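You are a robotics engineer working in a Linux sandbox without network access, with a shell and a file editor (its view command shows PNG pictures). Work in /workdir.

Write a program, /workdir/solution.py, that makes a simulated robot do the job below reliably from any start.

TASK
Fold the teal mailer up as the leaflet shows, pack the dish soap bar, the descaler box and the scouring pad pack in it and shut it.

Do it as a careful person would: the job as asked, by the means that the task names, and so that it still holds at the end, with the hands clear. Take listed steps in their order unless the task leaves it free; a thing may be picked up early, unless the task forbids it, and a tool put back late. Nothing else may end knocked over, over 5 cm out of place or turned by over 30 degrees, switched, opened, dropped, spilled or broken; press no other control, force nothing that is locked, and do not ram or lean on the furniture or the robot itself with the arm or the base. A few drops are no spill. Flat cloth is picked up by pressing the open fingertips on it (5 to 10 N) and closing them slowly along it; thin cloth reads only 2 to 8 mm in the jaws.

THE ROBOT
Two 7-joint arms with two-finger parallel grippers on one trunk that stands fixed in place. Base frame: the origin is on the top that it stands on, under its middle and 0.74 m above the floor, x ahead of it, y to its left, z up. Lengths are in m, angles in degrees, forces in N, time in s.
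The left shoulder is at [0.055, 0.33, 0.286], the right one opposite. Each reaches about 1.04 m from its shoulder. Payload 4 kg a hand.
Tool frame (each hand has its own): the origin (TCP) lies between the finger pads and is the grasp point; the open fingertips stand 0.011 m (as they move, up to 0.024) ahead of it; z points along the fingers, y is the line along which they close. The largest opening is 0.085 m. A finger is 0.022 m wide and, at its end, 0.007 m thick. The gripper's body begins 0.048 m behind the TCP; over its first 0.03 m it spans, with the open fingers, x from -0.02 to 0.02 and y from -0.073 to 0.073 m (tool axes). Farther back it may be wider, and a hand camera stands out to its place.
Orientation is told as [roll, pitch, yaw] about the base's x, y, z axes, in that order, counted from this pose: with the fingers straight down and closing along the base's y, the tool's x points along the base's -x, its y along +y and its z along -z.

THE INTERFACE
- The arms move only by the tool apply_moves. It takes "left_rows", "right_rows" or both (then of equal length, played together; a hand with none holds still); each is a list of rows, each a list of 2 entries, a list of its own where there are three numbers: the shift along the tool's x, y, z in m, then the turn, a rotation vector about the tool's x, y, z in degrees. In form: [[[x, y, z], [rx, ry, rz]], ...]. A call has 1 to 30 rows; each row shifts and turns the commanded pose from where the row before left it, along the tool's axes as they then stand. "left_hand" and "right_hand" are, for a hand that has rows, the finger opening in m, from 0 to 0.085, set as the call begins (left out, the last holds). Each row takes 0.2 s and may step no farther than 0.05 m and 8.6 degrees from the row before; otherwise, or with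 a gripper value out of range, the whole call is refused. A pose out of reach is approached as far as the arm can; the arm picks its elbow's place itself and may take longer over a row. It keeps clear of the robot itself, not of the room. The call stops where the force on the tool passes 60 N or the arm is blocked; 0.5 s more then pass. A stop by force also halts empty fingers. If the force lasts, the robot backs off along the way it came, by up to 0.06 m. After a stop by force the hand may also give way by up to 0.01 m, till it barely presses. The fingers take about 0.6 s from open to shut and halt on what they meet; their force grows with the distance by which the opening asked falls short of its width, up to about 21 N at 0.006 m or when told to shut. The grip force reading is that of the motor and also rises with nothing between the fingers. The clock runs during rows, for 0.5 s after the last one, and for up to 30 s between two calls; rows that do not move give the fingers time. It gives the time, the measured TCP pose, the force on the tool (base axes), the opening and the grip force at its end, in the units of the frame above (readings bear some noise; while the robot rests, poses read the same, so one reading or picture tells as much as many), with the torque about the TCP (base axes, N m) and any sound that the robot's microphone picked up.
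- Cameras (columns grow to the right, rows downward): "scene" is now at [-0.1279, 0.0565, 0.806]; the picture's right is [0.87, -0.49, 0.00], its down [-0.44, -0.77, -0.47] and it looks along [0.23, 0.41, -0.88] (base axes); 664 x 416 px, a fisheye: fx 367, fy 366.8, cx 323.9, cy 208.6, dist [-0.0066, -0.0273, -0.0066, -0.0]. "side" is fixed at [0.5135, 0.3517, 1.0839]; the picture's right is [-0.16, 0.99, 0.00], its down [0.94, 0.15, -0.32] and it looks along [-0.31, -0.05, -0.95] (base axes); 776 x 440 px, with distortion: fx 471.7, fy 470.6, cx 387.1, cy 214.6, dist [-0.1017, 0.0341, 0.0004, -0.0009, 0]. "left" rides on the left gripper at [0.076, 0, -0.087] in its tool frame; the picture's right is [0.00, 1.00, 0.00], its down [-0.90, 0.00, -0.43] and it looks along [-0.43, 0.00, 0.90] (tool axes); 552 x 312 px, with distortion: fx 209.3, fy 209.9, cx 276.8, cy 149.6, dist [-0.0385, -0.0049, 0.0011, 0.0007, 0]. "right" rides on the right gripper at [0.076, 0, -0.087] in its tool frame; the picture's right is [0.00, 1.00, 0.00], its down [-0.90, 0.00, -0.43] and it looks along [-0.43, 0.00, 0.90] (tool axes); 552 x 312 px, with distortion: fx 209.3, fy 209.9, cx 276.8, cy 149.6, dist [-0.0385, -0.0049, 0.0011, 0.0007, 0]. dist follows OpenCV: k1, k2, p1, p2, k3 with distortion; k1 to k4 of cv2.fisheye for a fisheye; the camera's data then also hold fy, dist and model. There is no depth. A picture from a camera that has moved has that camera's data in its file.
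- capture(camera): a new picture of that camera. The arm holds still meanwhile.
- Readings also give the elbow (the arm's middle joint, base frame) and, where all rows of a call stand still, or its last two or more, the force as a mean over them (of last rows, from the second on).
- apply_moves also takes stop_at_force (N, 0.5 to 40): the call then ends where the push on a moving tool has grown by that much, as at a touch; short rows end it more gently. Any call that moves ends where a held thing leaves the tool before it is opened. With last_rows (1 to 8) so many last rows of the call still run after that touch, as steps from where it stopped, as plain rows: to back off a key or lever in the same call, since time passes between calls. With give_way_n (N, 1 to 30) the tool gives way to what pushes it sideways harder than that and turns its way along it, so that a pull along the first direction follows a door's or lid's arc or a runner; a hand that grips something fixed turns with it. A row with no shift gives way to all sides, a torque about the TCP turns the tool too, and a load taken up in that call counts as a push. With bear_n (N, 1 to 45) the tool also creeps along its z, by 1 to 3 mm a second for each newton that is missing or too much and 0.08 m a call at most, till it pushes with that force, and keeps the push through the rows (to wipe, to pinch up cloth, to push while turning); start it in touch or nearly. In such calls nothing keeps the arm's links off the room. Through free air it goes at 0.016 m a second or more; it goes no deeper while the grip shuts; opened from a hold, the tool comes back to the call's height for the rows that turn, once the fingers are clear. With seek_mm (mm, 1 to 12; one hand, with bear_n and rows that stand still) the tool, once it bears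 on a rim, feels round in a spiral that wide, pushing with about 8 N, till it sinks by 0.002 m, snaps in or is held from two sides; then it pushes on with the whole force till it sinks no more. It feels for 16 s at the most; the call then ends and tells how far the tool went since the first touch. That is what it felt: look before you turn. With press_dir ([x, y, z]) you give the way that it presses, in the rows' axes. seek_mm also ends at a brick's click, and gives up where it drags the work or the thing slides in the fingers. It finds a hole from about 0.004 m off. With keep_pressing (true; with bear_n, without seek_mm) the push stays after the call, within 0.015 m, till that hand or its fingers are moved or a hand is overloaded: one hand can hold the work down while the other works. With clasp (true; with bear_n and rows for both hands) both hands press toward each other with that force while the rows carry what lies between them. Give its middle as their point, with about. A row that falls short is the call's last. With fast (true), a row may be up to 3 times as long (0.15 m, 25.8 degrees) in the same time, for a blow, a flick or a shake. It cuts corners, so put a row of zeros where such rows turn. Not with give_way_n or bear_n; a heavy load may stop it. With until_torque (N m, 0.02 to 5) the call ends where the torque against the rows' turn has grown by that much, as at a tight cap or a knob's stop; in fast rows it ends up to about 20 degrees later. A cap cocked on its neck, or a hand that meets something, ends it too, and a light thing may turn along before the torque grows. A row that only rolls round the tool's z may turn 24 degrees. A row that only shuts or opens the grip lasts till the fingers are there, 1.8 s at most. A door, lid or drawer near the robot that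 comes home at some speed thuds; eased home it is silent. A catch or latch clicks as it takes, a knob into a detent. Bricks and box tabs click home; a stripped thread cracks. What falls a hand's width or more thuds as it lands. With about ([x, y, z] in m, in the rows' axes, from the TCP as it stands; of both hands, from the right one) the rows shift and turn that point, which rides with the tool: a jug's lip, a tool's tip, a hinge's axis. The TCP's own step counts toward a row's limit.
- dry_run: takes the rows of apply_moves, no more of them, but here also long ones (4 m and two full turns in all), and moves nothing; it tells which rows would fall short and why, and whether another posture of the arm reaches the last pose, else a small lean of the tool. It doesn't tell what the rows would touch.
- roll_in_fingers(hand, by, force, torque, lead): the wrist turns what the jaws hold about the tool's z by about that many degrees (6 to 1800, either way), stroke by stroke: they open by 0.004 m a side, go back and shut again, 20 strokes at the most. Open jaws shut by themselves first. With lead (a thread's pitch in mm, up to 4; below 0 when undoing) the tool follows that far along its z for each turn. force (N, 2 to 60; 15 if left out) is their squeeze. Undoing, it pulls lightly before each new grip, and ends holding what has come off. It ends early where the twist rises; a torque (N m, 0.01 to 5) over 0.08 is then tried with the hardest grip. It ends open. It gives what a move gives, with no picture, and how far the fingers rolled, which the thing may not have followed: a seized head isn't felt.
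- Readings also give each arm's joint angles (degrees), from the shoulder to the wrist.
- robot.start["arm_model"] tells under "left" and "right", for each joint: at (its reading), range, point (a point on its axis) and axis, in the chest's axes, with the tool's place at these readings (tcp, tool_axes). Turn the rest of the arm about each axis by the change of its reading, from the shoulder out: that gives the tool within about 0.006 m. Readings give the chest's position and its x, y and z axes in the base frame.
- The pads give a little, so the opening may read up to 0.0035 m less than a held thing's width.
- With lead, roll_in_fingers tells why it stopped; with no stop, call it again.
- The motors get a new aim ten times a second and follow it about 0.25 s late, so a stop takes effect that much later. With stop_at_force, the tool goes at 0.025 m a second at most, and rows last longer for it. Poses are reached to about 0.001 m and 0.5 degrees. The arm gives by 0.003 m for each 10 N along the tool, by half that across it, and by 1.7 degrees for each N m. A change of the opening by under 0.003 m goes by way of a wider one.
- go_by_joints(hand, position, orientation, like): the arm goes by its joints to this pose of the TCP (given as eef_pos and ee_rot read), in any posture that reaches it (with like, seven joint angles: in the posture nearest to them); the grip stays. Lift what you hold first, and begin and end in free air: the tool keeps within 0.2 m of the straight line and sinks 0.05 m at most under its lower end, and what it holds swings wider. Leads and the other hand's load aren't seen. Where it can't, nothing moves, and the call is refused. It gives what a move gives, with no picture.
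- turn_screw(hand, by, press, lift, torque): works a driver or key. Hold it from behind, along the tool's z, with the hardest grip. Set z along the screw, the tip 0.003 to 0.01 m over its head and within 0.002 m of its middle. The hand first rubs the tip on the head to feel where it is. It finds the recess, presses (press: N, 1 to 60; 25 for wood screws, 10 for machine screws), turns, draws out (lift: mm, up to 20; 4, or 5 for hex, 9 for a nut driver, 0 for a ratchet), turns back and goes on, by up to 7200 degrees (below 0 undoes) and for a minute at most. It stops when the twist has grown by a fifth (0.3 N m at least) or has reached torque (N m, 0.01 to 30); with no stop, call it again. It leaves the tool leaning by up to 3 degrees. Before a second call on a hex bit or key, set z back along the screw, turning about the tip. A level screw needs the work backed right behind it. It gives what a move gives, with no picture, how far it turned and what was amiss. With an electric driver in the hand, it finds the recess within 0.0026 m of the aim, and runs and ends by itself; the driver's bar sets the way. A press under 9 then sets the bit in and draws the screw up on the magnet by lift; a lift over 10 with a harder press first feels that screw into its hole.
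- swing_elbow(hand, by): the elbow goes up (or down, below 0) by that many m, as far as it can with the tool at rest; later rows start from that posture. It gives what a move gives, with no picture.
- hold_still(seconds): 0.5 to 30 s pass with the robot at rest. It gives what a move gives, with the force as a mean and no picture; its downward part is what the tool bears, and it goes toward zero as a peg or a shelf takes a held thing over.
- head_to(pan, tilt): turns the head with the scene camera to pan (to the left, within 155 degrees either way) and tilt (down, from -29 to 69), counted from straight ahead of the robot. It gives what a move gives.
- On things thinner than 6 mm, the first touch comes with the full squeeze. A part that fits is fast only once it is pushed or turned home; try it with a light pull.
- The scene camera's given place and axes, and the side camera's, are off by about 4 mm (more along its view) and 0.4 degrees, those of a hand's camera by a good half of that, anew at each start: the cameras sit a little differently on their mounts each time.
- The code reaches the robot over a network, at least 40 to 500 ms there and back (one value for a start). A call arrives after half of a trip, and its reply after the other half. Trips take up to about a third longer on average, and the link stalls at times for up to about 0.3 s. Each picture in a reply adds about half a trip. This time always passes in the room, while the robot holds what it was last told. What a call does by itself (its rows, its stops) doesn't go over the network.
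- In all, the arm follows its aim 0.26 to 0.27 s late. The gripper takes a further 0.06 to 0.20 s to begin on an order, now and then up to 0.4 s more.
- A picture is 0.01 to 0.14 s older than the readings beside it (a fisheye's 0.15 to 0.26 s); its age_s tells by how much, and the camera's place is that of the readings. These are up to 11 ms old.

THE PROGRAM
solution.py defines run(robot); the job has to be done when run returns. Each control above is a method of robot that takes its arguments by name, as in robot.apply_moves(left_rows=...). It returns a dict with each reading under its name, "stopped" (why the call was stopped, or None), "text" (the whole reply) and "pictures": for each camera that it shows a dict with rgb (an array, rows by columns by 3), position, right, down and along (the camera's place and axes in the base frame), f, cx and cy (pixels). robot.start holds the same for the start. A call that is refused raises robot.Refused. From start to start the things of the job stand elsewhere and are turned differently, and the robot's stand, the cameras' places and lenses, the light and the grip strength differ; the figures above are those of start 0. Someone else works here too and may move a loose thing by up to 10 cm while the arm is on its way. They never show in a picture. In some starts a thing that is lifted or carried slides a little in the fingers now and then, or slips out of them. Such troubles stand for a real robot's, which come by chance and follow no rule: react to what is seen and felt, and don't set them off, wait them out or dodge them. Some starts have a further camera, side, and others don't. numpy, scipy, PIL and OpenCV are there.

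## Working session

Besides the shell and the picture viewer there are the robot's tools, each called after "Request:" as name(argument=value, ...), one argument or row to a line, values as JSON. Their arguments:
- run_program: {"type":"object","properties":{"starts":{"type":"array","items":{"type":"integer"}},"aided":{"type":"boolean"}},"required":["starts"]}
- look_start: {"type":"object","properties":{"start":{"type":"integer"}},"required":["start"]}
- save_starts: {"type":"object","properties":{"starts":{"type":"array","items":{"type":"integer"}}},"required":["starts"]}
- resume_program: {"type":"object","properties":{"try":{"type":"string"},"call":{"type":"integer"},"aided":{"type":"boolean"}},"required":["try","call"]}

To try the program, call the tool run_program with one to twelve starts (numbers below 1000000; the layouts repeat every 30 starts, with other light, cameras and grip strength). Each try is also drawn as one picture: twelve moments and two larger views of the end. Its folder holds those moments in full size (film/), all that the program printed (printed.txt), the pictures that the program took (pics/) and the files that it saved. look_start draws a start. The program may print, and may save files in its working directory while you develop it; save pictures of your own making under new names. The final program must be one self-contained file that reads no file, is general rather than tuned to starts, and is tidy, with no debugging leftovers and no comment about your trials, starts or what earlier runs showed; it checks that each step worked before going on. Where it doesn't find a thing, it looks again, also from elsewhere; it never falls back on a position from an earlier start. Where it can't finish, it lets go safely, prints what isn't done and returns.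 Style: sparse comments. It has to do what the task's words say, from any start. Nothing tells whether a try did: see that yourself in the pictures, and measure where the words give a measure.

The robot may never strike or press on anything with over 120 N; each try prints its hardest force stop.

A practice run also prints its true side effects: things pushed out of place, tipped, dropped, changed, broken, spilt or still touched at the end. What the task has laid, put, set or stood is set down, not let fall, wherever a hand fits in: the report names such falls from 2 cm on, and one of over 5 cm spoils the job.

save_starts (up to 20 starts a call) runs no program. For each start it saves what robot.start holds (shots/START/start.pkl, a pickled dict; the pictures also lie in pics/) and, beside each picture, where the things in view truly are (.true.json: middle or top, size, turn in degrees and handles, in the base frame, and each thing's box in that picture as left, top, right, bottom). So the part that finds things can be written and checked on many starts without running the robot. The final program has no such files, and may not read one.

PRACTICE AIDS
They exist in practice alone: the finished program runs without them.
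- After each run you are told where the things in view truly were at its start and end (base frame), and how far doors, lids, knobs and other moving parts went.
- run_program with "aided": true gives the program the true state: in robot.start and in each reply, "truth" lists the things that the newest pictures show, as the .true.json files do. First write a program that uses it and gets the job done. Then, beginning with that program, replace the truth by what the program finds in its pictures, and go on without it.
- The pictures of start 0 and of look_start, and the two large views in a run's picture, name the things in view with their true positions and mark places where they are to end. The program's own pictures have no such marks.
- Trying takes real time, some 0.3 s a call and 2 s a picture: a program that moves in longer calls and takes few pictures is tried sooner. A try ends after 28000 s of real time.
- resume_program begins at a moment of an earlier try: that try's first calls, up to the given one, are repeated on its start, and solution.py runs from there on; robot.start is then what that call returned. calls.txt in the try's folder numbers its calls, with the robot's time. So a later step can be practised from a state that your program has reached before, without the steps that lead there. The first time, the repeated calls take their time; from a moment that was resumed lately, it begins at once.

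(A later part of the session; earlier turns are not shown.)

```bash
cd /workdir; cat src/b_plan.py
```

```text
# ---------------------------------------------------------------- where to work

HOMES = {"left": hand_at((420, 280, 330)), "right": hand_at((420, -300, 330))}
LOOKOUTS = np.array([(0.1, 0.4, 0), (0.1, 0.1, 0), (0.1, -0.3, 0), (-0.05, 0.5, 0), (-0.05, 0.2, 0), (-0.05, -0.2, 0), (0.3, 0, 0)])
HANDLES = np.array([hand_at((u, -52.5, 38), (lean, 0), camera)
                    for u, lean in ((-45, -28), (-45, 0), (45, 0), (45, 28)) for camera in (0, 180)])
GRIPS = [(hand, hold) for hand in HANDS for hold in HANDLES]
MOVES = [(axis, way) for axis in (1, 2, 3) for way in (1, -1)]
REGRIP = 25
Plan = namedtuple("Plan", "cost hand picks hold legs", defaults=[None] * 4)


def pointing(points, leans=(18, 36), step=45):
    leans = [(0, 0)] + [(lean * cos(a), lean * sin(a)) for lean in leans for a in range(0, 360, step)]
    choices = [(point, lean, camera) for point in points for lean in leans for camera in range(0, 360, 90)]
    return hand_at(*map(np.array, zip(*choices)))


def pressing(points, shapes):
    """Ways to hold the mailer down on one of these points, clear of it in all these shapes."""
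    holds, swept = pointing(points), np.vstack([Mailer(ORIGIN, folds).cloud() for folds in shapes])
    return holds[clearance_to_points(apply(holds, HAND[:, :3]), swept) > 0.008]


def thinned(path, count=7):
    return path[np.union1d(np.linspace(0, len(path) - 1, count).round().astype(int), path[:, 2, 3].argmin())]


def cramped(room):
    return np.where(room > 0, 2500 * np.maximum(0.025 - room, 0), np.inf)


def spread(cost, toll):
    """Least cost of sliding the mailer to each place of a grid, for each hand and grip."""
    while True:
        nearer = np.min([np.roll(cost, way, axis) for axis, way in MOVES], 0)
        better = np.minimum(cost, np.minimum(nearer, cost.min(0) + REGRIP) + toll)
        if (better == cost).all():
            return cost
        cost = better


def legs_to(cost, node):
    """The cheapest way to a node as (grip, cells) legs."""
    legs = [(node[0], [node[1:]])]
    while True:
        nearer = min((tuple((node + way * np.eye(4, dtype=int)[axis]) % cost.shape) for axis, way in MOVES),
                     key=cost.__getitem__)
        regripped = (cost[(slice(None), *node[1:])].argmin(), *node[1:])
        if min(cost[nearer], cost[regripped] + REGRIP) >= cost[node]:
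            return [leg for leg in legs if len(leg[1]) > 1]
        node = nearer if cost[nearer] <= cost[regripped] + REGRIP else regripped
        if node[0] != legs[0][0]:
            legs.insert(0, (node[0], []))
        legs[0][1].insert(0, node[1:])


class Bench(Watch):
    """Brings the mailer and the hands into place for a look or a step."""

    def __init__(self, robot):
        super().__init__(robot)
        self.holder = self.hold = self.wanted = None
        self.doing, self.worker, self.cleared, self.failed = "looking round", "right", set(), []

    def manages(self, act, *args):
        try:
            act(*args)
        except Trouble as trouble:
            print(f"{self.doing}: {trouble}")
            return False
        return True

    def clutter(self, but=None):
        return np.vstack([self.walls] + [thing.cloud() for name, thing in self.things.items() if name != but])

    def obstacles(self, but=None):
        return np.vstack([self.clutter(but), self.mailer.cloud()])

    def make_way(self, hand, spheres):
        """Takes an idle arm clear of these spheres."""
        arms, points = self.arms, self.obstacles()
        if clearance(arms.spheres(hand)[:, :3], spheres) > 0.075:
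            return
        side = np.sign(SHOULDER[hand][1])
        spots = np.array([(x, side * y, z) for x in (250, 350, 450, 550) for y in range(50, 700, 100) for z in (250, 380)])
        poses = hand_at(spots, (0, 0), heading(spots / 1000 - SHOULDER[hand]))[:, None]
        centres, room = (x[:, 0] for x in arm_shape(hand, poses))
        gaps = np.min([clearance(centres, np.vstack([spheres, arms.spheres(other(hand))])),
                       clearance_to_points(centres, points)], 0)
        merit = np.minimum(gaps, 0.15) - 0.1 * norm(poses[:, 0, :3, 3] - arms.pose(hand)[:3, 3])
        arms.travel(hand, poses[np.argmax(np.where(room > 0.02, merit, -9))], points)

    def look_at(self, hand, point, distance=0.25, merit=lambda poses: 0):
        """Points a hand's camera at a point, and gets the free arms out of the head's line of sight."""
        arms, points = self.arms, self.obstacles()
        poses = (frame(point) @ pointing([ORIGIN], (18, 35, 50)) @ frame([0, 0, -distance]))[:, None]
        sight = np.linspace([*point, 0.12], [-0.1, 0, 0.8, 0], 12)
        if self.holder is None:
            self.manages(self.make_way, other(hand), sight)
        centres, room = (x[:, 0] for x in arms.shape(hand, poses))
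        room = np.min([room, clearance(centres, arms.spheres(other(hand))) - 0.02, clearance_to_points(centres, points) - 0.03], 0)
        cost = cramped(room) - 600 * np.minimum(clearance(centres, sight), 0.04) + np.abs(posture(hand, poses)[:, 0] - arms.joints(hand)).max(-1) / 4
        poses, cost = poses[room > 0], cost[room > 0]
        for path in poses[np.argsort(cost - merit(poses[:, 0]))[:3]]:
            if self.manages(arms.travel, hand, path, points):
                return

    def stand_back(self, hand, outcomes=()):
        """Looks at the mailer from where the first outcome differs from the others."""
        def contrast(poses):
            view, counts = self.view(hand), []
            for view.pose in poses @ np.linalg.inv(self.arms.pose(hand)) @ view.pose:
                free = ~view.discs(hiding_spheres(self.arms, None, [other(hand)]))
                first, *others = (view.draw(self.mailer.bent(folds).faces(view.eye)) & free for folds in outcomes)
                counts.append([np.count_nonzero((first ^ image)[:len(image) // 2]) for image in others])
            return np.array([100 * np.mean(np.minimum(count, 500) / 500) for count in counts])

        self.look_at(hand, self.mailer.at(0, 30, 40), 0.25, *[contrast][:len(outcomes)])

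    def calibrate(self):
        """Looks at the flat blank from several sides to learn how the cameras sit."""
        def novelty(poses):
            return np.min([90 * norm(poses[:, :3, 0] - pose[:3, 0]) for pose in taken], 0)

        for _ in range(3):
            self.see(views=[self.view("scene")])
            before, views = self.mailer, [self.view(camera) for camera in CAMERAS]
            for hand in HANDS:
                taken = [self.arms.pose(hand)]
                for distance in (0.3, 0.17, 0.27):
                    self.look_at(hand, before.at(0, 40, 0), distance, novelty)
                    taken.append(self.arms.pose(hand))
                    views.append(self.view(hand))
            views.append(self.view("scene"))
            self.see(views=views[-1:])
            if self.mailer.distance(before.place) < 0.005:
                break
        self.mounts = fit_mounts(self.mailer, self.mailer_masks(views))

    def accounts_for(self, name, views):
        if name == self.wanted and name not in self.things:
            if evidence(self.stack(name), self.thing_masks(name, self.mailer.at(0, 0, 0), views)) > 0.3:
                self.packed.append(name)
        if name not in self.packed and self.find(name, views) and name == self.wanted:
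            if (np.abs(self.mailer.local(self.things[name].frame[:3, 3])[:2]) < (80, 45)).all():
                del self.things[name]
                self.packed.append(name)
        return name in self.packed or name in self.things

    def survey(self, outcomes=(), needed=GOODS):
        """Finds the mailer and the loose things, from further places if need be."""
        views = self.views_of(self.mailer.cloud(above=-1))
        for point in apply(self.table.frame, LOOKOUTS):
            if self.manages(self.see, outcomes, views):
                if {name for name in SIZES if name in self.packed or self.accounts_for(name, views)} >= needed.keys():
                    return
            self.manages(self.let_go)
            hand = HANDS[int(point[1] < 0)]
            self.look_at(hand, point)
            views = [self.view("scene"), self.view(hand), *views[:6]]
        raise Trouble("not everything can be found")

    def take_stock(self):
        self.robot.head_to(pan=0, tilt=69)
        self.manages(self.find_table)
        for hand in sorted(HANDS, key=lambda hand: abs(self.arms.pose(hand)[1, 3])):
            self.manages(self.arms.travel, hand, [HOMES[hand]], self.walls)
        self.find_table()
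        self.survey()
        self.calibrate()
        self.find_table()
        if not self.manages(self.survey, (), SIZES):
            self.survey()

    def come(self, hand, path, but=None):
        if self.holder == hand:
            self.let_go()
        if self.holder is None:
            self.make_way(other(hand), as_spheres(arm_shape(hand, thinned(path))[0]).reshape(-1, 4))
        self.worker = hand
        self.arms.travel(hand, path, self.obstacles(but))

    def confirm(self):
        expected = self.mailer
        self.see()
        if self.holder and norm((self.mailer.frame @ self.hold - self.arms.pose(self.holder))[:3, 3]) > 0.012:
            self.hold = np.linalg.inv(self.mailer.frame) @ self.arms.pose(self.holder)
        if self.mailer.distance(expected.place) > 0.03:
            raise Trouble("the mailer is not where it was")

    def reach(self, hand, path, grip=0):
        """Brings a hand to the start of a path in the mailer's frame."""
        self.come(hand, self.mailer.frame @ path)
        self.confirm()
        self.arms.approach(hand, self.mailer.frame @ path[0], grip)

    def trace(self, hand, path, *pace, **options):
        return self.arms.follow(hand, self.mailer.frame @ path, *pace, **options)

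    def release(self, hand):
        arms = self.arms
        if arms.holds(hand):
            if arms.opening(hand) > 0.03:
                arms.feel(hand, -arms.aim[hand][2, 3] * UP, 3, 0.004)
            arms.ease(hand)
            arms.wait(hand, 3, np.clip(arms.opening(hand) + 0.015, 0.04, 0.085))
            arms.back_off(hand, 0.062)
        arms.leave(hand, self.obstacles())

    def let_go(self):
        hand, self.holder, self.hold = self.holder, None, None
        if hand:
            self.release(hand)
            if self.mailer.folds["front"] == 90:
                self.mailer = self.mailer.bent({"front": 85}, 3)

    def grip_card(self, hand):
        self.arms.wait(hand, 4, 0)
        if not 0.0015 < self.arms.opening(hand) < 0.006:
            raise Trouble("the fingers did not get hold of the card")

    def reseat(self, hand):
        self.arms.wait(hand, 2, 0.008)
        self.grip_card(hand)

    def pinch(self, hand, path, aside=(0, 0, 0)):
        """Takes hold of card from its edge; aside is where that edge may be off the grip's plane."""
        above = frame(aside) @ path[0] @ frame([[0, 0, -0.058], [0, 0, -0.015]])
        self.reach(hand, np.vstack([above, path]), 0.075)
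        self.trace(hand, [above[1], path[0]])
        self.grip_card(hand)

    def take_handle(self, hand, hold, places):
        if self.holder != hand or not np.allclose(self.hold, hold):
            self.let_go()
            self.pinch(hand, np.linalg.inv(self.mailer.frame) @ lying(places) @ hold, (0, -0.011, 0))
            self.holder, self.hold = hand, hold
            self.mailer = self.mailer.bent({"front": 90}, 0)

    def hold_down(self, hand, hold):
        self.let_go()
        self.reach(hand, frame([0.008 * UP]) @ hold)
        self.holder, self.hold = hand, hold
        self.arms.wait(hand, 10, bear_n=30, keep_pressing=True, press_dir=(-hold[2, :3]).tolist())
        if self.arms.force(hand)[2] < 15:
            raise Trouble("the hand does not bear on the mailer")

    def carry(self, hand, hold, places):
        places = vec(*places.T[:2], np.unwrap(places[:, 2], period=360))
        places = np.vstack([places[:1]] * 2 + [places] + [places[-1:]] * 2).repeat(3, 0)
        places = np.vstack([places[0], uniform_filter1d(places, 9, axis=0)[5:-4]])
        if self.holder != hand:
            self.let_go()
        some = places[np.linspace(0, len(places) - 1, 12).astype(int)]
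        swept = np.vstack([self.mailer.moved(place).cloud()[::3] for place in some])
        self.make_way(other(hand), np.vstack([as_spheres(arm_shape(hand, lying(some) @ hold)[0]).reshape(-1, 4), vec(*swept.T, 0)]))
        self.take_handle(hand, hold, places)
        self.arms.follow(hand, lying(places) @ hold, 0.02, 8)
        self.mailer = self.mailer.moved(places[-1])
        self.reseat(hand)

    def drag(self, place):
        """Slides the flat blank under a fingertip. It follows only in part."""
        arms, way = self.arms, (place - self.mailer.place) * [1, 1, 0]
        way = unit(way) * min(1.4 * norm(way), 0.11)
        holds = frame(-0.02 * unit(way) @ self.mailer.axes) @ pointing([(0, 20, 11)])
        paths = frame([0 * way, way]) @ self.mailer.frame @ holds[:, None]
        cost = np.array([cramped(arm_shape(hand, paths)[1].min(-1)) + 20 * holds[:, 2, 2] for hand in HANDS])
        h, i = np.unravel_index(cost.argmin(), cost.shape)
        self.let_go()
        self.reach(HANDS[h], holds[i][None])
        arms.wait(HANDS[h], 8, bear_n=15, press_dir=(-holds[i, 2, :3]).tolist())
        arms.shift(HANDS[h], way, 0.004, bear_n=15, press_dir=(-holds[i, 2, :3]).tolist())
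        self.stand_back(HANDS[h])
        self.see()

    def room_at(self, places, shapes=({},)):
        """How far the mailer, in these shapes, would be from the robot's posts, the table's edge and each other thing."""
        own = np.vstack([self.mailer.bent(folds).moved(ORIGIN).cloud(above=-1) for folds in shapes])
        into = np.linalg.inv(lying(places))

        def gap(own, points):
            return cKDTree(own * [1, 1, 0]).query(apply(into, points[points[:, 2] < 0.01]), distance_upper_bound=0.1)[0].min(-1, initial=0.1)

        return np.array([gap(own[own[:, 2] > 0.008], POSTS) - 0.065, self.footing(places, 70, (10, 45)), gap(own, self.walls) - 0.015]
                        + [gap(own[own[:, 2] < 0.06], thing.cloud()) - 0.012 for thing in self.things.values()])

    def footing(self, places, u, vs):
        return self.on_table(apply(lying(places), np.array([(s * u, v, 0) for s in (1, -1) for v in vs]) / 1000)).min(-1)

    def free_places(self):
        """A grid of places through the present one, and how much room the mailer has in each."""
        (x, y, yaw), pitch = self.mailer.place, 0.025 - 0.001 * len(self.failed)
        xs, ys = (at + pitch * np.arange(min((low - at) // pitch, -2), max((high - at) // pitch, 2) + 1)
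                  for at, low, high in ((x, 0.1, 0.5), (y, -0.48, 0.15)))
        places = vec(*np.meshgrid(xs, ys, yaw + np.linspace(0, 360, 30 + len(self.failed), False), indexing="ij"))
        here = (np.abs(xs - x).argmin(), np.abs(ys - y).argmin(), 0)
        room = self.room_at(places)
        escape = 0.008 - 0.2 * self.mailer.distance(places)
        room = np.min([np.maximum(gap, np.minimum(gap - gap[here] + escape, 0.005)) for gap in room], 0)
        room[[0, -1]] = room[:, [0, -1]] = -1
        return places, room, here

    def sliding_costs(self, flat):
        places, room, here = self.free_places()
        cost, toll = np.full((2, len(GRIPS)) + room.shape, np.inf, np.float32)
        for i, (hand, hold) in enumerate(GRIPS):
            held = self.holder == hand and np.allclose(self.hold, hold)
            if not held and abs(hold[0, 2]) > 0.1 and 30 < self.mailer.folds["side", np.sign(hold[0, 3])] < 78:
                continue
            cost[i][here] = 0 if held else REGRIP
            if flat:
                toll[i, ..., 0] = 1 + cramped(room[..., 0]) / 20
            else:
                poses = (lying(places[room > 0]) @ hold)[:, None]
                q = posture(hand, poses)
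                spare = np.where((np.abs(q[..., 4]) < 120) & (q[..., 5] > 15), self.arms.shape(hand, poses)[1], -1)[:, 0]
                toll[i][room > 0] = 1 + cramped(np.minimum(spare, room[room > 0])) / 20
        return places, spread(cost, toll), here

    def arm_along(self, hand, path):
        """As arm_shape, but the fingertips may sink below the table's top only beyond its front edge."""
        centres, room = self.arms.shape(hand, path)
        tips = path[..., :3, 3] + TIP * path[..., :3, 2]
        return centres, np.where(tips[..., 2] < -0.004, np.minimum(room, 2 * (self.beyond(tips) - 0.022)), room)

    def plan(self, stages, holds=None, shapes=({},), suits=None, hands=HANDS, flat=False):
        """Finds where a hand can follow one path of each stage while the other has one of the holds.

        The shapes are the folds that the mailer goes through.
        """
        places, cost, here = self.sliding_costs(flat)
        fits = np.isfinite(cost.min(0)) & (suits(places) if suits else self.footing(places, 82, [-20]) > 0)
        fits[fits] = self.room_at(places[fits], shapes)[0] > 0
        cells, best, clutter = np.argwhere(fits), Plan(np.inf), self.clutter()
        if not len(cells):
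            return best
        frames, fares = lying(places[tuple(cells.T)]), cost[(slice(None), *cells.T)] + 10 * (cells != here).any(-1)
        dislike = sum(25 * (mailer.distance(places[tuple(cells.T)]) < 0.05) for mailer in self.failed[1:])
        if holds is HANDLES:
            fares = [fares[[grip[0] != hand for grip in GRIPS]] for hand in hands]
        else:
            fares = [fares.min(0, keepdims=True) * (cells != here).any(-1)] * len(hands)
        fares = np.array(fares) + dislike
        rough = [np.min([np.max([self.arm_along(hand, frames[:, None] @ thinned(path, 5))[1].min(-1) for path in stage], 0)
                         for stage in stages], 0) for hand in hands]
        bounds = np.min(fares, 1) + cramped(np.array(rough))
        for h, c in zip(*np.unravel_index(np.argsort(bounds, None)[:1500], bounds.shape)):
            if bounds[h, c] >= best.cost - 3:
                break
            hand, cell = hands[h], tuple(cells[c])
            arms = [[self.arm_along(hand, frames[c] @ path) for path in stage] for stage in stages]
            picks = [np.argmax([min(spare.min(), 0.025) for _, spare in stage]) for stage in arms]
            centres, spare = map(np.concatenate, zip(*(stage[i] for stage, i in zip(arms, picks))))
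            totals = fares[h][:, c] + cramped(min(spare.min(), clearance_to_points(centres, clutter).min() + 0.005))
            if holds is not None and totals.min() < best.cost:
                holding, spare = (x[:, 0] for x in arm_shape(other(hand), (frames[c] @ holds)[:, None]))
                spare = [spare, clearance(holding, as_spheres(centres[::2]).reshape(-1, 4)), clearance_to_points(holding, clutter),
                         self.on_table(holding[:, 0]) + np.where(holds[:, 2, 3] > 0.04, 1, -0.01)]
                totals = totals + cramped(np.min(spare, 0)) + 20 * (1 + holds[:, 2, 2])
            if totals.min() < best.cost:
                i = totals.argmin()
                grip = HANDS.index(other(hand)) * len(HANDLES) + i if holds is HANDLES else cost[(slice(None), *cell)].argmin()
                legs = [(*GRIPS[g], places[tuple(np.transpose(leg))]) for g, leg in legs_to(cost, (grip, *cell))]
                best = Plan(totals[i], hand, picks, None if holds is None else holds[i], legs)
        return best

    def set_up(self, stages, holds=None, *terms, flat=False, **more):
        """Slides the mailer as planned. Tells the working hand, the number of its path in each stage, and the other's hold."""
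        for _ in range(8):
            plan = self.plan(stages, holds, *terms, flat=flat, **more)
            if plan.cost == np.inf:
                raise NoRoom("no place where the hands can do the step")
            if not (flat and plan.legs):
                break
            self.drag(plan.legs[-1][2][-1])
        else:
            raise Trouble("the blank does not follow the finger")
        for leg in plan.legs:
            self.carry(*leg)
        if holds is HANDLES:
            self.take_handle(other(plan.hand), plan.hold, [self.mailer.place])
        return plan.hand, plan.picks, plan.hold

    def haul_path(self, hand, starts, ends, but):
        """The lowest good way for a held thing from one of these poses to its partner, and that pair's number."""
        points, t = self.obstacles(but), np.linspace(0, 1, 25)[:, None]
        low = points[len(self.walls):]
        vias = vec(*np.meshgrid(np.arange(0.1, 0.75, 0.1), np.arange(-0.4, 0.65, 0.1)), 0).reshape(-1, 1, 3)
        ways = []
        for i, (a, b) in enumerate(zip(starts, ends)):
            line = (1 - t) ** 2 * a[:3, 3] + 2 * t * (1 - t) * vias + t ** 2 * b[:3, 3]
            below = np.where(norm(line[..., None, :2] - low[:, :2]) < 0.095, low[:, 2], 0).max(-1, initial=0)
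            line[..., 2] = a[2, 3] + below + 0.015
            paths = frame(line, a[:3, :3] @ rot(turn_between(a, b) * t))
            centres, room = arm_shape(hand, paths)
            cost = (cramped(np.minimum(room, clearance_to_points(centres, points, 4)).min(-1)) + 300 * below.mean(-1)
                    + 30 * norm(np.diff(line, axis=1)).sum(-1) + 600 * np.maximum(0.06 - self.on_table(line), 0).mean(-1))
            ways.append((cost.min() + 100 * (1 + a[2, 2]), i, np.array([a, *paths[cost.argmin()], b])))
        cost, i, path = min(ways, default=(np.inf, None, None))
        return (i, path) if cost < np.inf else (None, None)
```

```bash
cd /workdir; head -c 29000 src/c_steps.py
```

```text
# ---------------------------------------------------------------- the steps, as poses in the mailer's frame

def panel(name, folds):
    return Mailer(ORIGIN, folds).frames()[name]


def pushing(out, aside, tilt, turn, w, z, lean, high=0):
    """Shut fingers that lean towards the heading out and push the other way with their narrow side, so high above the tip."""
    way, across = vec(cos(out), sin(out)), np.abs(vec(sin(out), cos(out)))
    return hand_at((*(w * way + aside * across), z), lean * way + tilt * across, out + turn, (-0.011 * cos(turn), 0, TIP - high / 1000))


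def wall_path(sv, lean, *style):
    """Pushes the front or back wall far past square, and lets it come back. The front one is first scooped up."""
    def arc(fold):
        return 52.5 + 57 * cos(fold) + 1.5 * sin(fold), 1.5 + 57 * sin(fold) - 1.5 * cos(fold), np.interp(fold, [50, 100, 140], leans)

    leans = (max(20, lean), lean, lean) if sv < 0 else (55, 35, lean)
    rise = [arc(a) for a in range(50, 95, 10)]
    if sv < 0:
        rise = [(145, 30, 35, 16), (145, -8, 35, 16), (123, -9, 35, 16)]
        rise += [(52.5 + 70.5 * cos(a), 72 * sin(a), max(35 - a / 3, lean), 16) for a in range(0, 95, 10)]
    return [np.array([pushing(90 * sv, *style, *stop) for stop in stops])
            for stops in (rise + [arc(a) for a in range(100, 141, 8)], map(arc, (125, 110, 90, 70, 55)))]


def swung(u, camera, fold, r):
    return hand_at((u, 52.5 + r * cos(fold), 1.5 + r * sin(fold)), (0, np.interp(fold, [60, 90, 150], [30, 0, -24])), camera)


def back_path(u, camera):
    """Scoops the overhanging tuck up, lifts it and swings it over the front."""
    under = hand_at([(u, v, z) for v, z in ((305, 8), (305, -20), (286, -20), (278, 0), (268, 45), (262, 60))],
                    (0, 35), camera, (0, -0.03 * cos(camera), 0.019))
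    return (under, np.array([swung(u, camera, a, 199) for a in range(25, 91, 13)]),
            np.array([swung(u, camera, a, 205) for a in np.linspace(90, 138, 7)]))


def ear_path(s, sv, ear, wall, give, camera):
    """Pushes an ear in, far past square so that it springs back to square, and withdraws."""
    def pose(fold, r=37, z=28, out=0):
        tilt, aside = np.interp(fold, [0, 40, 90, 150], [wall, 89, 89, give]), sv * np.interp(fold, [0, 60, 90, 140], [12, 0, 0, -8])
        normal = vec(s * sin(fold), sv * cos(fold), 0)
        point = vec(s * (90 + out + r * cos(fold)), sv * (52.5 + z * cos(tilt) / sin(tilt) - r * sin(fold)), z)
        return poke(point + 1.5 * normal, normal, (58 * s * cos(aside), 58 * sin(aside)), camera)

    return (np.array([pose(ear - 22, 42, out=45), pose(ear - 22, 42)] + [pose(a) for a in np.linspace(ear - 5, 160, 15)]),
            np.array([pose(110), pose(75), pose(75, out=70)]))


def side_path(s, turn):
    """Reaches under a side's raised end, stands the outer wall up, rolls the inner one in and withdraws."""
    def pull(w, z, lean):
        return hand_at((s * w, -10, z), (s * lean, -14), 90 - 90 * s + turn, (0.011 * cos(turn), 0, TIP))

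    rise = [(w, z, 35, 16) for w, z in ((265, 45), (265, 28), (238, 28), (236, 38), (229, 56), (220, 73), (206, 91), (190, 105))]
    stand = [(w, z, 30) for w, z in ((160, 100), (135, 86), (112, 91), (93.4, 93.5))]
    stand = [pushing(90 - 90 * s, -15, 0, turn, *stop) for stop in rise + stand]
    roll = [pull(*p) for p in ((104, 110, 15), (80, 114, 8), (62, 100, 0), (48, 80, 0), (54, 58, 0), (65, 38, -4),
                               (76, 30, -7), (79, 28, -8))]
    return tuple(map(np.array, (stand, roll, [roll[5], roll[4], pull(52, 80, 0), pull(60, 115, 0)])))


def upright_paths(s):
    """Ways to push the back wall upright from behind."""
    return np.array([[poke((s * 48, v, 55), vec(0, 1, 0), (0, 40), camera) for v in (115, 52.5)] for camera in (90, 0, 180)])


def ear_holds(s):
    """Pinches of an open back ear, which keep the back wall upright while a fingertip bears on the flat side."""
    return np.array([hand_at((118 * s, 52.5, 4.5 + 11 * sin(lean)), (lean * s, 0), 90 - 90 * s) for lean in (40, 45)])


def lock_path(s):
    """Straddles the half rolled side with open fingers and goes down over it."""
    return np.array([hand_at((s * w, -4, z), (s * lean, lean / 4 - 12), 270, (0, -s * 0.025, 0.021))
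                     for w, z, lean in ((175, 56, 38), (140, 56, 38), (97, 56, 30), (97, 50, 10), (115, 36, 0), (115, 14, 0))])


def tuck_grip(lid, tuck, u, slant, camera, back=86):
    place = frame((u / 1000, 0.247, 0), rot([0, 0, -slant]))
    return panel("tuck", {"back": back, "lid": lid, "tuck": tuck}) @ place @ hand_at(ORIGIN, (0, 90), camera)


def open_path(lid, tuck, *grip):
    """Takes the upright lid over backwards by its tuck, which creases that, and lets both come to rest."""
    return (np.array([tuck_grip(*folds, *grip) for folds in np.linspace((lid, tuck), (-105, 132), 20)]),
            np.array([tuck_grip(*folds, *grip) for folds in np.linspace((-105, 132), (-58, 72), 7)]))


def wing_path(s, lid, camera):
    def pose(fold, r=46):
        normal = vec(s * sin(fold), 0, -cos(fold))
        return poke(vec(s * (82 + r * cos(fold)), 185, r * sin(fold)) + 1.5 * normal, normal, (s * 50, 20), camera)

    sheet = panel("lid", {"back": 86, "lid": lid})
    return (sheet @ np.array([pose(-20, 90), pose(-40, 62)] + [pose(a) for a in np.linspace(-20, 175, 16)]),
            sheet @ np.array([pose(130), pose(100), pose(75, 50), pose(65, 90)]))


def shut_path(lid, tuck, camera, width=0.06):
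    """Open fingers ride on the lid's front corner and lead the tuck in; then the rear one presses the lid home."""
    def on(name, v, lid, tuck=0):
        return 1000 * apply(panel(name, {"back": 87, "lid": lid, "tuck": tuck}), [[0.03, v / 1000, -0.0015]])[0]

    def finger(rear):
        return (0, (1 if rear else -1) * -cos(camera) * (width / 2 + 0.001), 0.019)

    def astride(lid, tuck):
        front = on("tuck", 269, lid, tuck)
        rear = on("lid", 227 + 42 * cos(tuck) - np.sqrt((1000 * width) ** 2 - (42 * sin(tuck)) ** 2), lid)
        return hand_at(front, (0, min(40, -heading((rear - front)[1:]))), camera, finger(False))

    half = max(35, lid + 3)
    bending = [(lid + (half - lid) * t, tuck + (112 - tuck) * sin(90 * t)) for t in np.linspace(0, 1, 7)]
    lead = [astride(*folds) for folds in [(lid - 15, tuck), *bending, *np.linspace((half, 112), (63, 110), 4)[1:]]]
    press = [hand_at(on("lid", v, lid), (0, lean), camera, finger(True))
             for v, lid, lean in ((168, 68, -8), (176, 68, 10), (176, 69, 33), (176, 80, 22), (176, 90, 11), (176, 96, 9))]
    return np.array([frame([0, 0.02 * (lid < 0), 0.03]) @ lead[0], *lead]), np.array(press)


GRASPS = np.array([hand_at((-0.4 * lean, 0, 3 + 11 * abs(sin(lean))), (lean, 0), 0, (0, 0, 0.022))
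                   for lean in (0, 7, -7, 14, -14, 24, -24, 35, -35, 45, -45)])
HOVER = frame([0, 0, -0.08])


def side_folds(s, *angles):
    return {(name, s): angle for name, angle in zip(("side", "top", "inner"), angles)}


class Job(Bench):
    def push_wall(self, hand, push, withdraw, sv):
        self.reach(hand, push)
        self.trace(hand, push, 0.01)
        self.arms.wait(hand, 20, bear_n=14, press_dir=(vec(0, -sv * sin(35), -cos(35)) @ push[-1, :3, :3]).tolist())
        self.note("over", "scene")
        self.trace(hand, withdraw)

    def raise_front(self):
        paths = [wall_path(-1, lean, 35 * s, tilt * s, turn) for lean, tilt in ((0, 0), (0, 20), (28, 0), (28, 15))
                 for s in (1, -1) for turn in (0, 180)]
        shapes = [{"front": a} for a in range(10, 150, 15)]
        hand, (pick,), hold = self.set_up([[np.vstack(path) for path in paths]], pressing([(-65, 38, 3), (65, 38, 3)], shapes),
                                          shapes, lambda places: True, flat=True)
        self.hold_down(other(hand), hold)
        self.push_wall(hand, *paths[pick], -1)

    def raise_back(self):
        arms, folds = self.arms, self.mailer.folds
        grips = [(u, camera) for u in (0, -45, 45) for camera in (0, 180)]
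        pushes = [wall_path(1, 0, u, tilt, 0) for u, tilt in ((0, 0), (-45, 0), (45, 0), (-45, -20), (45, 20))]
        shapes = [{"front": 86, "back": a, "lid": 10} for a in range(2, 150, 8)]
        holds = pressing([(-158, 0, 3), (158, 0, 3)], shapes)
        hand, picks, hold = self.set_up(
            [[np.vstack(back_path(*grip)) for grip in grips], [np.vstack(path) for path in pushes]], holds, shapes,
            lambda places: self.beyond(apply(lying(places), [(-0.055, 0.262, 0), (0.055, 0.262, 0)])).min(-1) > 0)
        (u, camera), (under, lift, over) = grips[picks[0]], back_path(*grips[picks[0]])
        self.hold_down(other(hand), hold)
        if folds["back"] < 58:
            if folds["back"] + folds["lid"] < 20:
                self.reach(hand, np.vstack([under, lift, over]), 0.06)
                if not self.trace(hand, under[1:3], 0.004, stop_at_force=6):
                    raise Trouble("no way under the tuck")
                self.trace(hand, under[3:], 0.01)
                self.grip_card(hand)
            else:
                lift = lift[-1:]
                self.pinch(hand, np.vstack([[tuck_grip(folds["lid"], folds["tuck"], u, 0, camera, folds["back"])], over]))
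            self.trace(hand, [*lift, *over], 0.03, 5)
            arms.wait(hand, 8)
            self.note("pulled", "scene")
            self.trace(hand, over[::-1], 0.02)
            arms.wait(hand, 3, 0.04)
            arms.back_off(hand, 0.062)
            self.mailer = self.mailer.bent({"back": 72, "lid": 5, "tuck": -7})
        self.push_wall(hand, *pushes[picks[1]], 1)

    def set_up_held(self, *stages, shapes=({},)):
        hand, picks, _ = self.set_up([[np.vstack(path) for path in stage] for stage in stages], HANDLES, shapes)
        return hand, [stage[i] for stage, i in zip(stages, picks)]

    def fold_ears(self, s):
        back, front = (min(self.mailer.folds[name, s], -10) for name in ("back ear", "front ear"))
        hand, paths = self.set_up_held([ear_path(s, 1, back, self.mailer.folds["back"], 82, camera) for camera in (270, 90)],
                                       [ear_path(s, -1, front, 90, 90, 270)])
        for name, (push, withdraw) in zip(("back ear", "front ear"), paths):
            if self.mailer.folds[name, s] < 60:
                self.reach(hand, push)
                self.trace(hand, push, 0.015, 8)
                self.arms.wait(hand, 8)
                self.trace(hand, withdraw, 0.02)
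                self.mailer = self.mailer.bent({(name, s): 90})

    def roll_side(self, s):
        hand, ((stand, roll, withdraw),) = self.set_up_held([side_path(s, turn) for turn in (0, 180)], shapes=[{("side", s): 10}])
        self.reach(hand, np.vstack([stand, roll]))
        level = np.linalg.inv(self.mailer.frame) @ self.arms.aim[self.holder]
        self.trace(hand, stand[:2], 0.01)
        edge = frame([-s * 0.0934, 0, 0])
        self.trace(self.holder, [edge @ frame(ORIGIN, rot([0, -7 * s, 0])) @ np.linalg.inv(edge) @ level] * 2, angle=2)
        self.note("tilted", hand)
        self.trace(hand, stand[2:3], 0.01)
        self.trace(self.holder, [level], angle=2)
        self.trace(hand, stand[3:8], 0.01)
        self.note("lifted", "scene")
        self.trace(hand, stand[8:], 0.01)
        self.arms.wait(hand, 5)
        self.note("stood", "scene")
        self.trace(hand, roll, 0.01, 4)
        self.arms.wait(hand, 8)
        self.note("rolled", hand)
        self.trace(hand, withdraw)

    def hold_by_ear(self, hand, hold):
        self.let_go()
        self.pinch(hand, [hold], (0, 0.009, 0))
        self.holder, self.hold = hand, hold
        self.mailer = self.mailer.bent({"back": 90})
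        for grip in (0.008, 0):
            self.arms.wait(hand, 7, grip, bear_n=14, keep_pressing=True, press_dir=(-hold[2, :3]).tolist())

    def lock_side(self, s):
        """The tabs latch only with the back wall upright, and until one side is locked it takes a hand to keep it so."""
        arms, lock, uprights = self.arms, lock_path(s), upright_paths(s)
        if self.mailer.folds["back ear", -s] < 45 and len(self.failed) % 3 < 2:
            hand, _, hold = self.set_up([[lock]], ear_holds(-s))
            self.hold_by_ear(other(hand), hold)
        else:
            hand, (pick, _), _ = self.set_up([uprights, [lock]], HANDLES)
            self.reach(hand, uprights[pick])
            self.trace(hand, uprights[pick], 0.006)
            arms.wait(hand)
            self.trace(hand, uprights[pick, :1])
            self.mailer = self.mailer.bent({"back": 86})
        self.reach(hand, lock, 0.05)
        self.trace(hand, lock[1:-1], 0.01, 4)
        arms.wait(hand, 4, 0.018)
        clicks = arms.clicks
        self.trace(hand, lock[-1:], 0.005)
        for push, grip in ((6, None), (6, 0.008), (18, None), (32, None), (43, None)):
            arms.wait(hand, 10, grip, bear_n=push)
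            self.note("g%.1f z%.1f" % (arms.opening(hand) * 1000, arms.pose(hand)[2, 3] * 1000 - 24), *["scene"][:grip is not None])
            if arms.clicks > clicks or push > 6 and arms.opening(hand) > 0.0105:
                break
        arms.wait(hand, 3, 0.025)
        arms.ease(hand)
        arms.back_off(hand, 0.08)

    def awkwardness(self, s):
        """What it would cost to begin with this side."""
        rolling = self.plan([[np.vstack(side_path(s, turn)) for turn in (0, 180)]], HANDLES, [{("side", s): 10}])
        return min(rolling.cost, 500) + min(self.plan([[lock_path(s)]], ear_holds(-s)).cost, 500)

    def open_lid(self):
        arms, folds = self.arms, self.mailer.folds
        paths = [open_path(folds["lid"], folds["tuck"], u, slant, camera)
                 for u, slant in ((-45, -20), (0, 0), (45, 20)) for camera in (0, 180)]
        hand, ((over, back),) = self.set_up_held(paths, shapes=[{"lid": -100, "tuck": 100}])
        self.pinch(hand, np.vstack([over, back]))
        self.trace(hand, over)
        arms.wait(hand, 10)
        self.trace(hand, back)
        arms.wait(hand, 3, 0.05)
        arms.back_off(hand, 0.062)

    def ways_to_take(self, hand, name, lean=90):
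        """The poses in which a hand can take a thing, and the grasp that each is."""
        holds = np.repeat(GRASPS[-GRASPS[:, 2, 2] > cos(lean)], 2, 0)
        poses = lying(self.things[name].place + vec(0, 0, np.resize([0, 180], len(holds)))) @ holds
        fits = self.room_to_grasp(hand, poses, name) > 0
        return poses[fits], holds[fits]

    def room_to_grasp(self, hand, poses, name):
        points = self.obstacles(name)
        centres, room = arm_shape(hand, np.stack([poses @ HOVER, poses], -3))
        tips = clearance_to_points(apply(poses, [(0, 0.033, 0.01), (0, -0.033, 0.01)]), points)
        return np.min([room.min(-1), clearance_to_points(centres, points, 4).min(-1), tips], 0)

    def find_again(self, hand, name, tolerance):
        """Tells how a thing, seen from near by, is displaced from where it was thought to be."""
        expected = self.things[name].place
        if not self.find(name, [self.view("scene"), self.view(hand)]):
            raise Trouble(f"the {name} has gone")
        moved = self.things[name].place - expected
        moved[2] = wrap(2 * moved[2]) / 2
        if norm(moved * [1, 1, 0.001]) > tolerance:
            raise Trouble(f"the {name} is not where it was")
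        return lying(expected + moved) @ np.linalg.inv(lying(expected))

    def take(self, hand, name, path):
        """Picks a thing up and carries it along a path."""
        arms = self.arms
        self.come(hand, np.array([path[0] @ HOVER, *path]))
        arms.approach(hand, path[0] @ HOVER, 0.066)
        pose = self.find_again(hand, name, 0.02) @ path[0]
        arms.follow(hand, [pose @ frame([0, 0, -0.03])], 0.02)
        arms.follow(hand, [pose], 0.005, stop_at_force=5)
        if arms.aim[hand][2, 3] > pose[2, 3] + 0.005:
            raise Trouble(f"the fingers met something above the {name}")
        arms.wait(hand, 4, 0)
        if abs(arms.opening(hand) - GOODS[name][1]) > 0.008:
            raise Trouble(f"the fingers did not get hold of the {name}")
        del self.things[name]
        arms.shift(hand, 0.012 * UP)
        arms.follow(hand, path[1:-1], 0.03, 8)

    def set_down(self, hand, name, pose):
        arms = self.arms
        arms.follow(hand, [frame(-0.004 * UP) @ pose], 0.002, stop_at_force=3)
        if not arms.holds(hand):
            raise Trouble(f"the {name} slipped out of the fingers")
        arms.wait(hand, 3, arms.opening(hand) + 0.013)
        arms.back_off(hand, 0.1)

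    def rake(self, name):
        """Slides a thing that no hand can grasp to where one can."""
        thing, points, ways = self.things[name], self.obstacles(name), []
        taken = cKDTree(np.vstack([self.mailer.cloud(above=-1), self.clutter(name)]))
        for side, length in np.ndindex(4, 5):
            out = vec(cos(90 * side), sin(90 * side), 0)
            way = lying(thing.place)[:3, :3] @ out * -(0.06 + 0.04 * length)
            swept = np.vstack([thing.cloud() + way * t for t in (0.25, 0.5, 0.75, 1)])
            free = min(taken.query(swept)[0].min() - 0.012, norm(swept[:, None] - POSTS).min() - 0.055, self.on_table(thing.cloud() + way).min())
            grasps = lying(thing.place + way + [0 * UP, 180 * UP])[:, None] @ GRASPS
            awkward = np.min([cramped(self.room_to_grasp(hand, grasps, name)) + 300 * GRASPS[:, 2, 2] for hand in HANDS])
            starts = lying(thing.place) @ pointing([out * (500 * thing.size + 7) + 3 * UP], (15, 27, 38, 48), 20)[1 - side % 2::2]
            starts[:, 2, 3] += np.abs(starts[:, 2, :2]) @ [0.011, 0.005]
            starts[:, :3, 3] += np.outer(0.022 * np.minimum(starts[:, :3, 2] @ unit(way), 0), unit(way))
            paths = frame([-0.01 * unit(way), way]) @ starts[:, None]
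            for hand in HANDS:
                centres, room = arm_shape(hand, paths)
                cost = cramped(np.minimum(np.minimum(room, clearance_to_points(centres, points)).min(-1), free)) + 20 * starts[:, 2, 2]
                ways.append((cost.min() + awkward + 3 * length, hand, paths[cost.argmin()]))
        cost, hand, path = min(ways, key=lambda way: way[0])
        if cost == np.inf:
            raise NoRoom(f"no way to take the {name}")
        self.let_go()
        self.come(hand, path)
        self.find_again(hand, name, 0.006)
        self.arms.approach(hand, frame(0.025 * UP) @ path[0])
        self.arms.follow(hand, path, 0.005, stop_at_force=6)

    def move_aside(self, name):
        """Lays a thing where it is out of the mailer's way and easy to take."""
        self.let_go()
        thing = self.things[name]
        spots = vec(*np.meshgrid(np.arange(0, 0.7, 0.03), np.arange(-0.2, 0.7, 0.03), range(0, 360, 30))).reshape(-1, 3)
        taken = np.vstack([self.mailer.cloud(above=-1), self.clutter(name)])
        spots = spots[(self.on_table(spots) > 0.07) & (cKDTree(taken[:, :2]).query(spots[:, :2])[0] > 0.08)]
        spots = spots[np.max([self.room_to_grasp(hand, lying(spots + turn * UP) @ GRASPS[0], name) for hand in HANDS for turn in (0, 180)], 0) > 0.02]
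        shunned = self.things.get(self.wanted, self.mailer).place
        merit = -norm(spots[:, :2] - (0.3, 0)) if name == self.wanted else np.minimum(norm((spots - shunned)[:, :2]), 0.35 if self.wanted else 0.6)
        spots = spots[np.argsort(0.2 * norm((spots - thing.place)[:, :2]) - merit)]
        for hand in HANDS:
            for start, hold in zip(*self.ways_to_take(hand, name)):
                fits = spots[self.room_to_grasp(hand, lying(spots) @ hold, name) > 0.015][:60:5]
                i, path = self.haul_path(hand, [start] * len(fits), lying(fits) @ hold, name)
                if path is not None:
                    self.take(hand, name, path)
                    self.set_down(hand, name, path[-1])
                    self.things[name] = Thing(fits[i], thing.size)
                    return self.cleared.add(name)
        self.rake(name)

    def pack(self, name):
        arms, thing, self.wanted = self.arms, self.things[name], name
        spot = frame(self.stack().size * UP, rot([0, 0, -90]))
        ways = {hand: self.ways_to_take(hand, name, 25) for hand in HANDS}
        for hand in sorted(HANDS, key=lambda h: ways[h][0][:, 2, 2].min(initial=0)):
            starts, holds = ways[hand]
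            if len(holds):
                self.set_up([[frame([0.1 * UP, 0 * UP]) @ end for end in spot @ holds]], hands=[hand])
                i, path = self.haul_path(hand, starts, self.mailer.frame @ spot @ holds, name)
                if path is not None:
                    break
        else:
            return self.move_aside(name)
        self.let_go()
        self.take(hand, name, path)
        hold, good = self.see_held(hand, name, holds[i])
        self.see(carried=[good])
        end = spot @ hold
        for v in (0, -0.003, 0.003, -0.006, 0.006):
            self.trace(hand, [frame([0, v, 0.085 - spot[2, 3]]) @ end] * 2)
            self.trace(hand, [frame([0, v, 0.004]) @ end], 0.004, stop_at_force=3)
            if arms.aim[hand][2, 3] < end[2, 3] + 0.015:
                break
        else:
            arms.follow(hand, path[-2:0:-1], 0.03, 8)
            raise Trouble(f"the {name} does not go into the mailer")
        arms.shift(hand, self.mailer.axes @ [0, 0.005, 0.001], 0.002)
        self.set_down(hand, name, self.mailer.frame @ frame([0, v + 0.005, 0]) @ end)

    def fold_wing(self, s):
        lid, tuck = self.mailer.folds["lid"], self.mailer.folds["tuck"]
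        paths = [wing_path(s, lid, camera) for camera in (0, 180)]
        holds = np.array([tuck_grip(lid, tuck, -s * 35, -s * slant, camera) for slant in (0, 15, 28) for camera in (0, 180)])
        hand, (pick,), hold = self.set_up([[np.vstack(path) for path in paths]], holds)
        push, withdraw = paths[pick]
        self.let_go()
        self.pinch(other(hand), [hold])
        self.holder, self.hold = other(hand), hold
        self.reach(hand, push)
        self.trace(hand, push, 0.012, 8)
        self.arms.wait(hand, 10)
        self.trace(hand, withdraw, 0.02)

    def shut(self):
        arms, lid, tuck = self.arms, self.mailer.folds["lid"], self.mailer.folds["tuck"]
        paths = [shut_path(lid, tuck, camera) for camera in (0, 180)]
        if lid > 55 and tuck > 85:
            paths = [(press[2] @ frame([[0, 0, -0.02], ORIGIN]), press[2:]) for _, press in paths]
        stay = (lambda places: self.mailer.distance(places) < 0.001) if lid > 0 else None
        hand, (pick,), _ = self.set_up([[np.vstack(path) for path in paths]], suits=stay)
        lead, press = paths[pick]
        self.let_go()
        self.reach(hand, np.vstack([lead, press]), 0.06)
        self.trace(hand, lead, 0.008, 3)
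        arms.wait(hand, 8)
        self.note("led", hand)
        self.trace(hand, press[:-3], 0.004, 4)
        self.note("turned", hand)
        self.trace(hand, press[-3:], 0.003, stop_at_force=10)
        arms.wait(hand, 15, bear_n=14)
        self.note("pressed %.4f" % (arms.pose(hand)[2, 3] - TIP), hand)
        arms.ease(hand)
        arms.shift(hand, 0.05 * UP, 0.006)

    def make_room(self):
        """Takes what lies nearest away from the good that is to be packed, or else from the mailer."""
        wanted = self.things.get(self.wanted)
        if wanted and norm((wanted.place - self.mailer.place)[:2]) < 0.45:
            return self.set_up([[HANDLES[1:2]]], suits=lambda places: norm((places - wanted.place)[..., :2]) > 0.48)
        names = self.things.keys() & GOODS.keys() - self.cleared - {self.wanted}
        if not names:
            raise Trouble("there is no room for it")
        cloud = cKDTree(wanted.cloud() if wanted else self.mailer.cloud(above=-1))
        self.move_aside(min(names, key=lambda name: cloud.query(self.things[name].cloud())[0].min()))

    def attempt(self, act, wanted):
        try:
            act()
            self.mailer = self.mailer.bent(wanted)
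        except NoRoom:
            self.make_room()

    def free_hands(self):
        self.manages(self.release, self.worker)
        self.manages(self.let_go)

    def do(self, what, act, done, *outcomes):
        """Acts and looks, till the step is done. The outcomes are the folds that may result, the wanted one first."""
        self.doing, self.failed, self.arms.barred, self.arms.clicks = what, [], [], 0
        for _ in range(7):
            if not self.manages(self.attempt, act, outcomes[0] if outcomes else {}):
                self.free_hands()
            self.stand_back(self.worker, outcomes)
            self.survey(outcomes)
            if done(self.mailer.folds):
                return
            self.failed.append(self.mailer)
        raise Trouble("it failed again and again")

    def latched(self, s):
        """A side is locked if it clicked, or else if it has stayed square after two presses."""
        square = sum(mailer.folds["side", s] > 78 for mailer in [*self.failed[-1:], self.mailer])
        return square + self.arms.clicks >= 2

    def blank_is_free(self, folds=None):
        blank = cKDTree(self.mailer.cloud(above=-1))
        return all(blank.query(self.things[name].cloud())[0].min() > 0.006 for name in GOODS)

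    def work(self):
        self.take_stock()
        if not self.blank_is_free():
            self.do("clearing the blank", self.make_room, self.blank_is_free)
        self.do("raising the front wall", self.raise_front, lambda folds: folds["front"] > 72,
                {"front": 84}, {"front": 45}, {"front": 0})
        self.do("raising the back wall", self.raise_back, lambda folds: folds["back"] > 68,
                *({"back": back, "lid": back / 20, "tuck": -back / 10} for back in (80, 45, 0)))
        for s in sorted((1, -1), key=self.awkwardness):
            ears = ("back ear", s), ("front ear", s)
            flat, rolled, locked = side_folds(s, 0, 0, 0), side_folds(s, 50, 35, 70), side_folds(s, 90, 80, 100)
            self.do("folding the ears in", lambda: self.fold_ears(s), lambda folds: min(map(folds.get, ears)) > 60,
                    *(dict(zip(ears, angles)) for angles in ((90, 90), (90, 0), (0, 90), (0, 0))))
            self.do("rolling a side", lambda: self.roll_side(s), lambda folds: folds["side", s] > 30,
                    rolled, side_folds(s, 0, 0, 45), flat)
            self.do("locking a side", lambda: self.lock_side(s), lambda folds: self.latched(s), locked, rolled)
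        self.do("creasing the tuck", self.open_lid, lambda folds: folds["lid"] < -35 and folds["tuck"] > 50,
                {"lid": -55, "tuck": 71}, {"lid": -20, "tuck": 30}, {"lid": 4, "tuck": -8})
        for s in (1, -1):
            self.do("folding a wing in", lambda: self.fold_wing(s), lambda folds: folds["wing", s] > 75,
                    {("wing", s): 92}, {("wing", s): 45}, {("wing", s): 0})
        for name in GOODS:
            self.do(f"packing the {name}", lambda: self.pack(name), lambda folds: name in self.packed)
        self.do("shutting the lid", self.shut, lambda folds: folds["lid"] > 85 and folds["tuck"] > 75,
                *({"lid": lid, "tuck": tuck} for lid, tuck in ((92, 87), (62, 106), (46, 62), (22, 74), (-55, 71))))


def run(robot):
    job = Job(robot)
    if not job.manages(job.work):
        job.free_hands()
        print(f"Not done: {job.doing} and the steps after it.")
```

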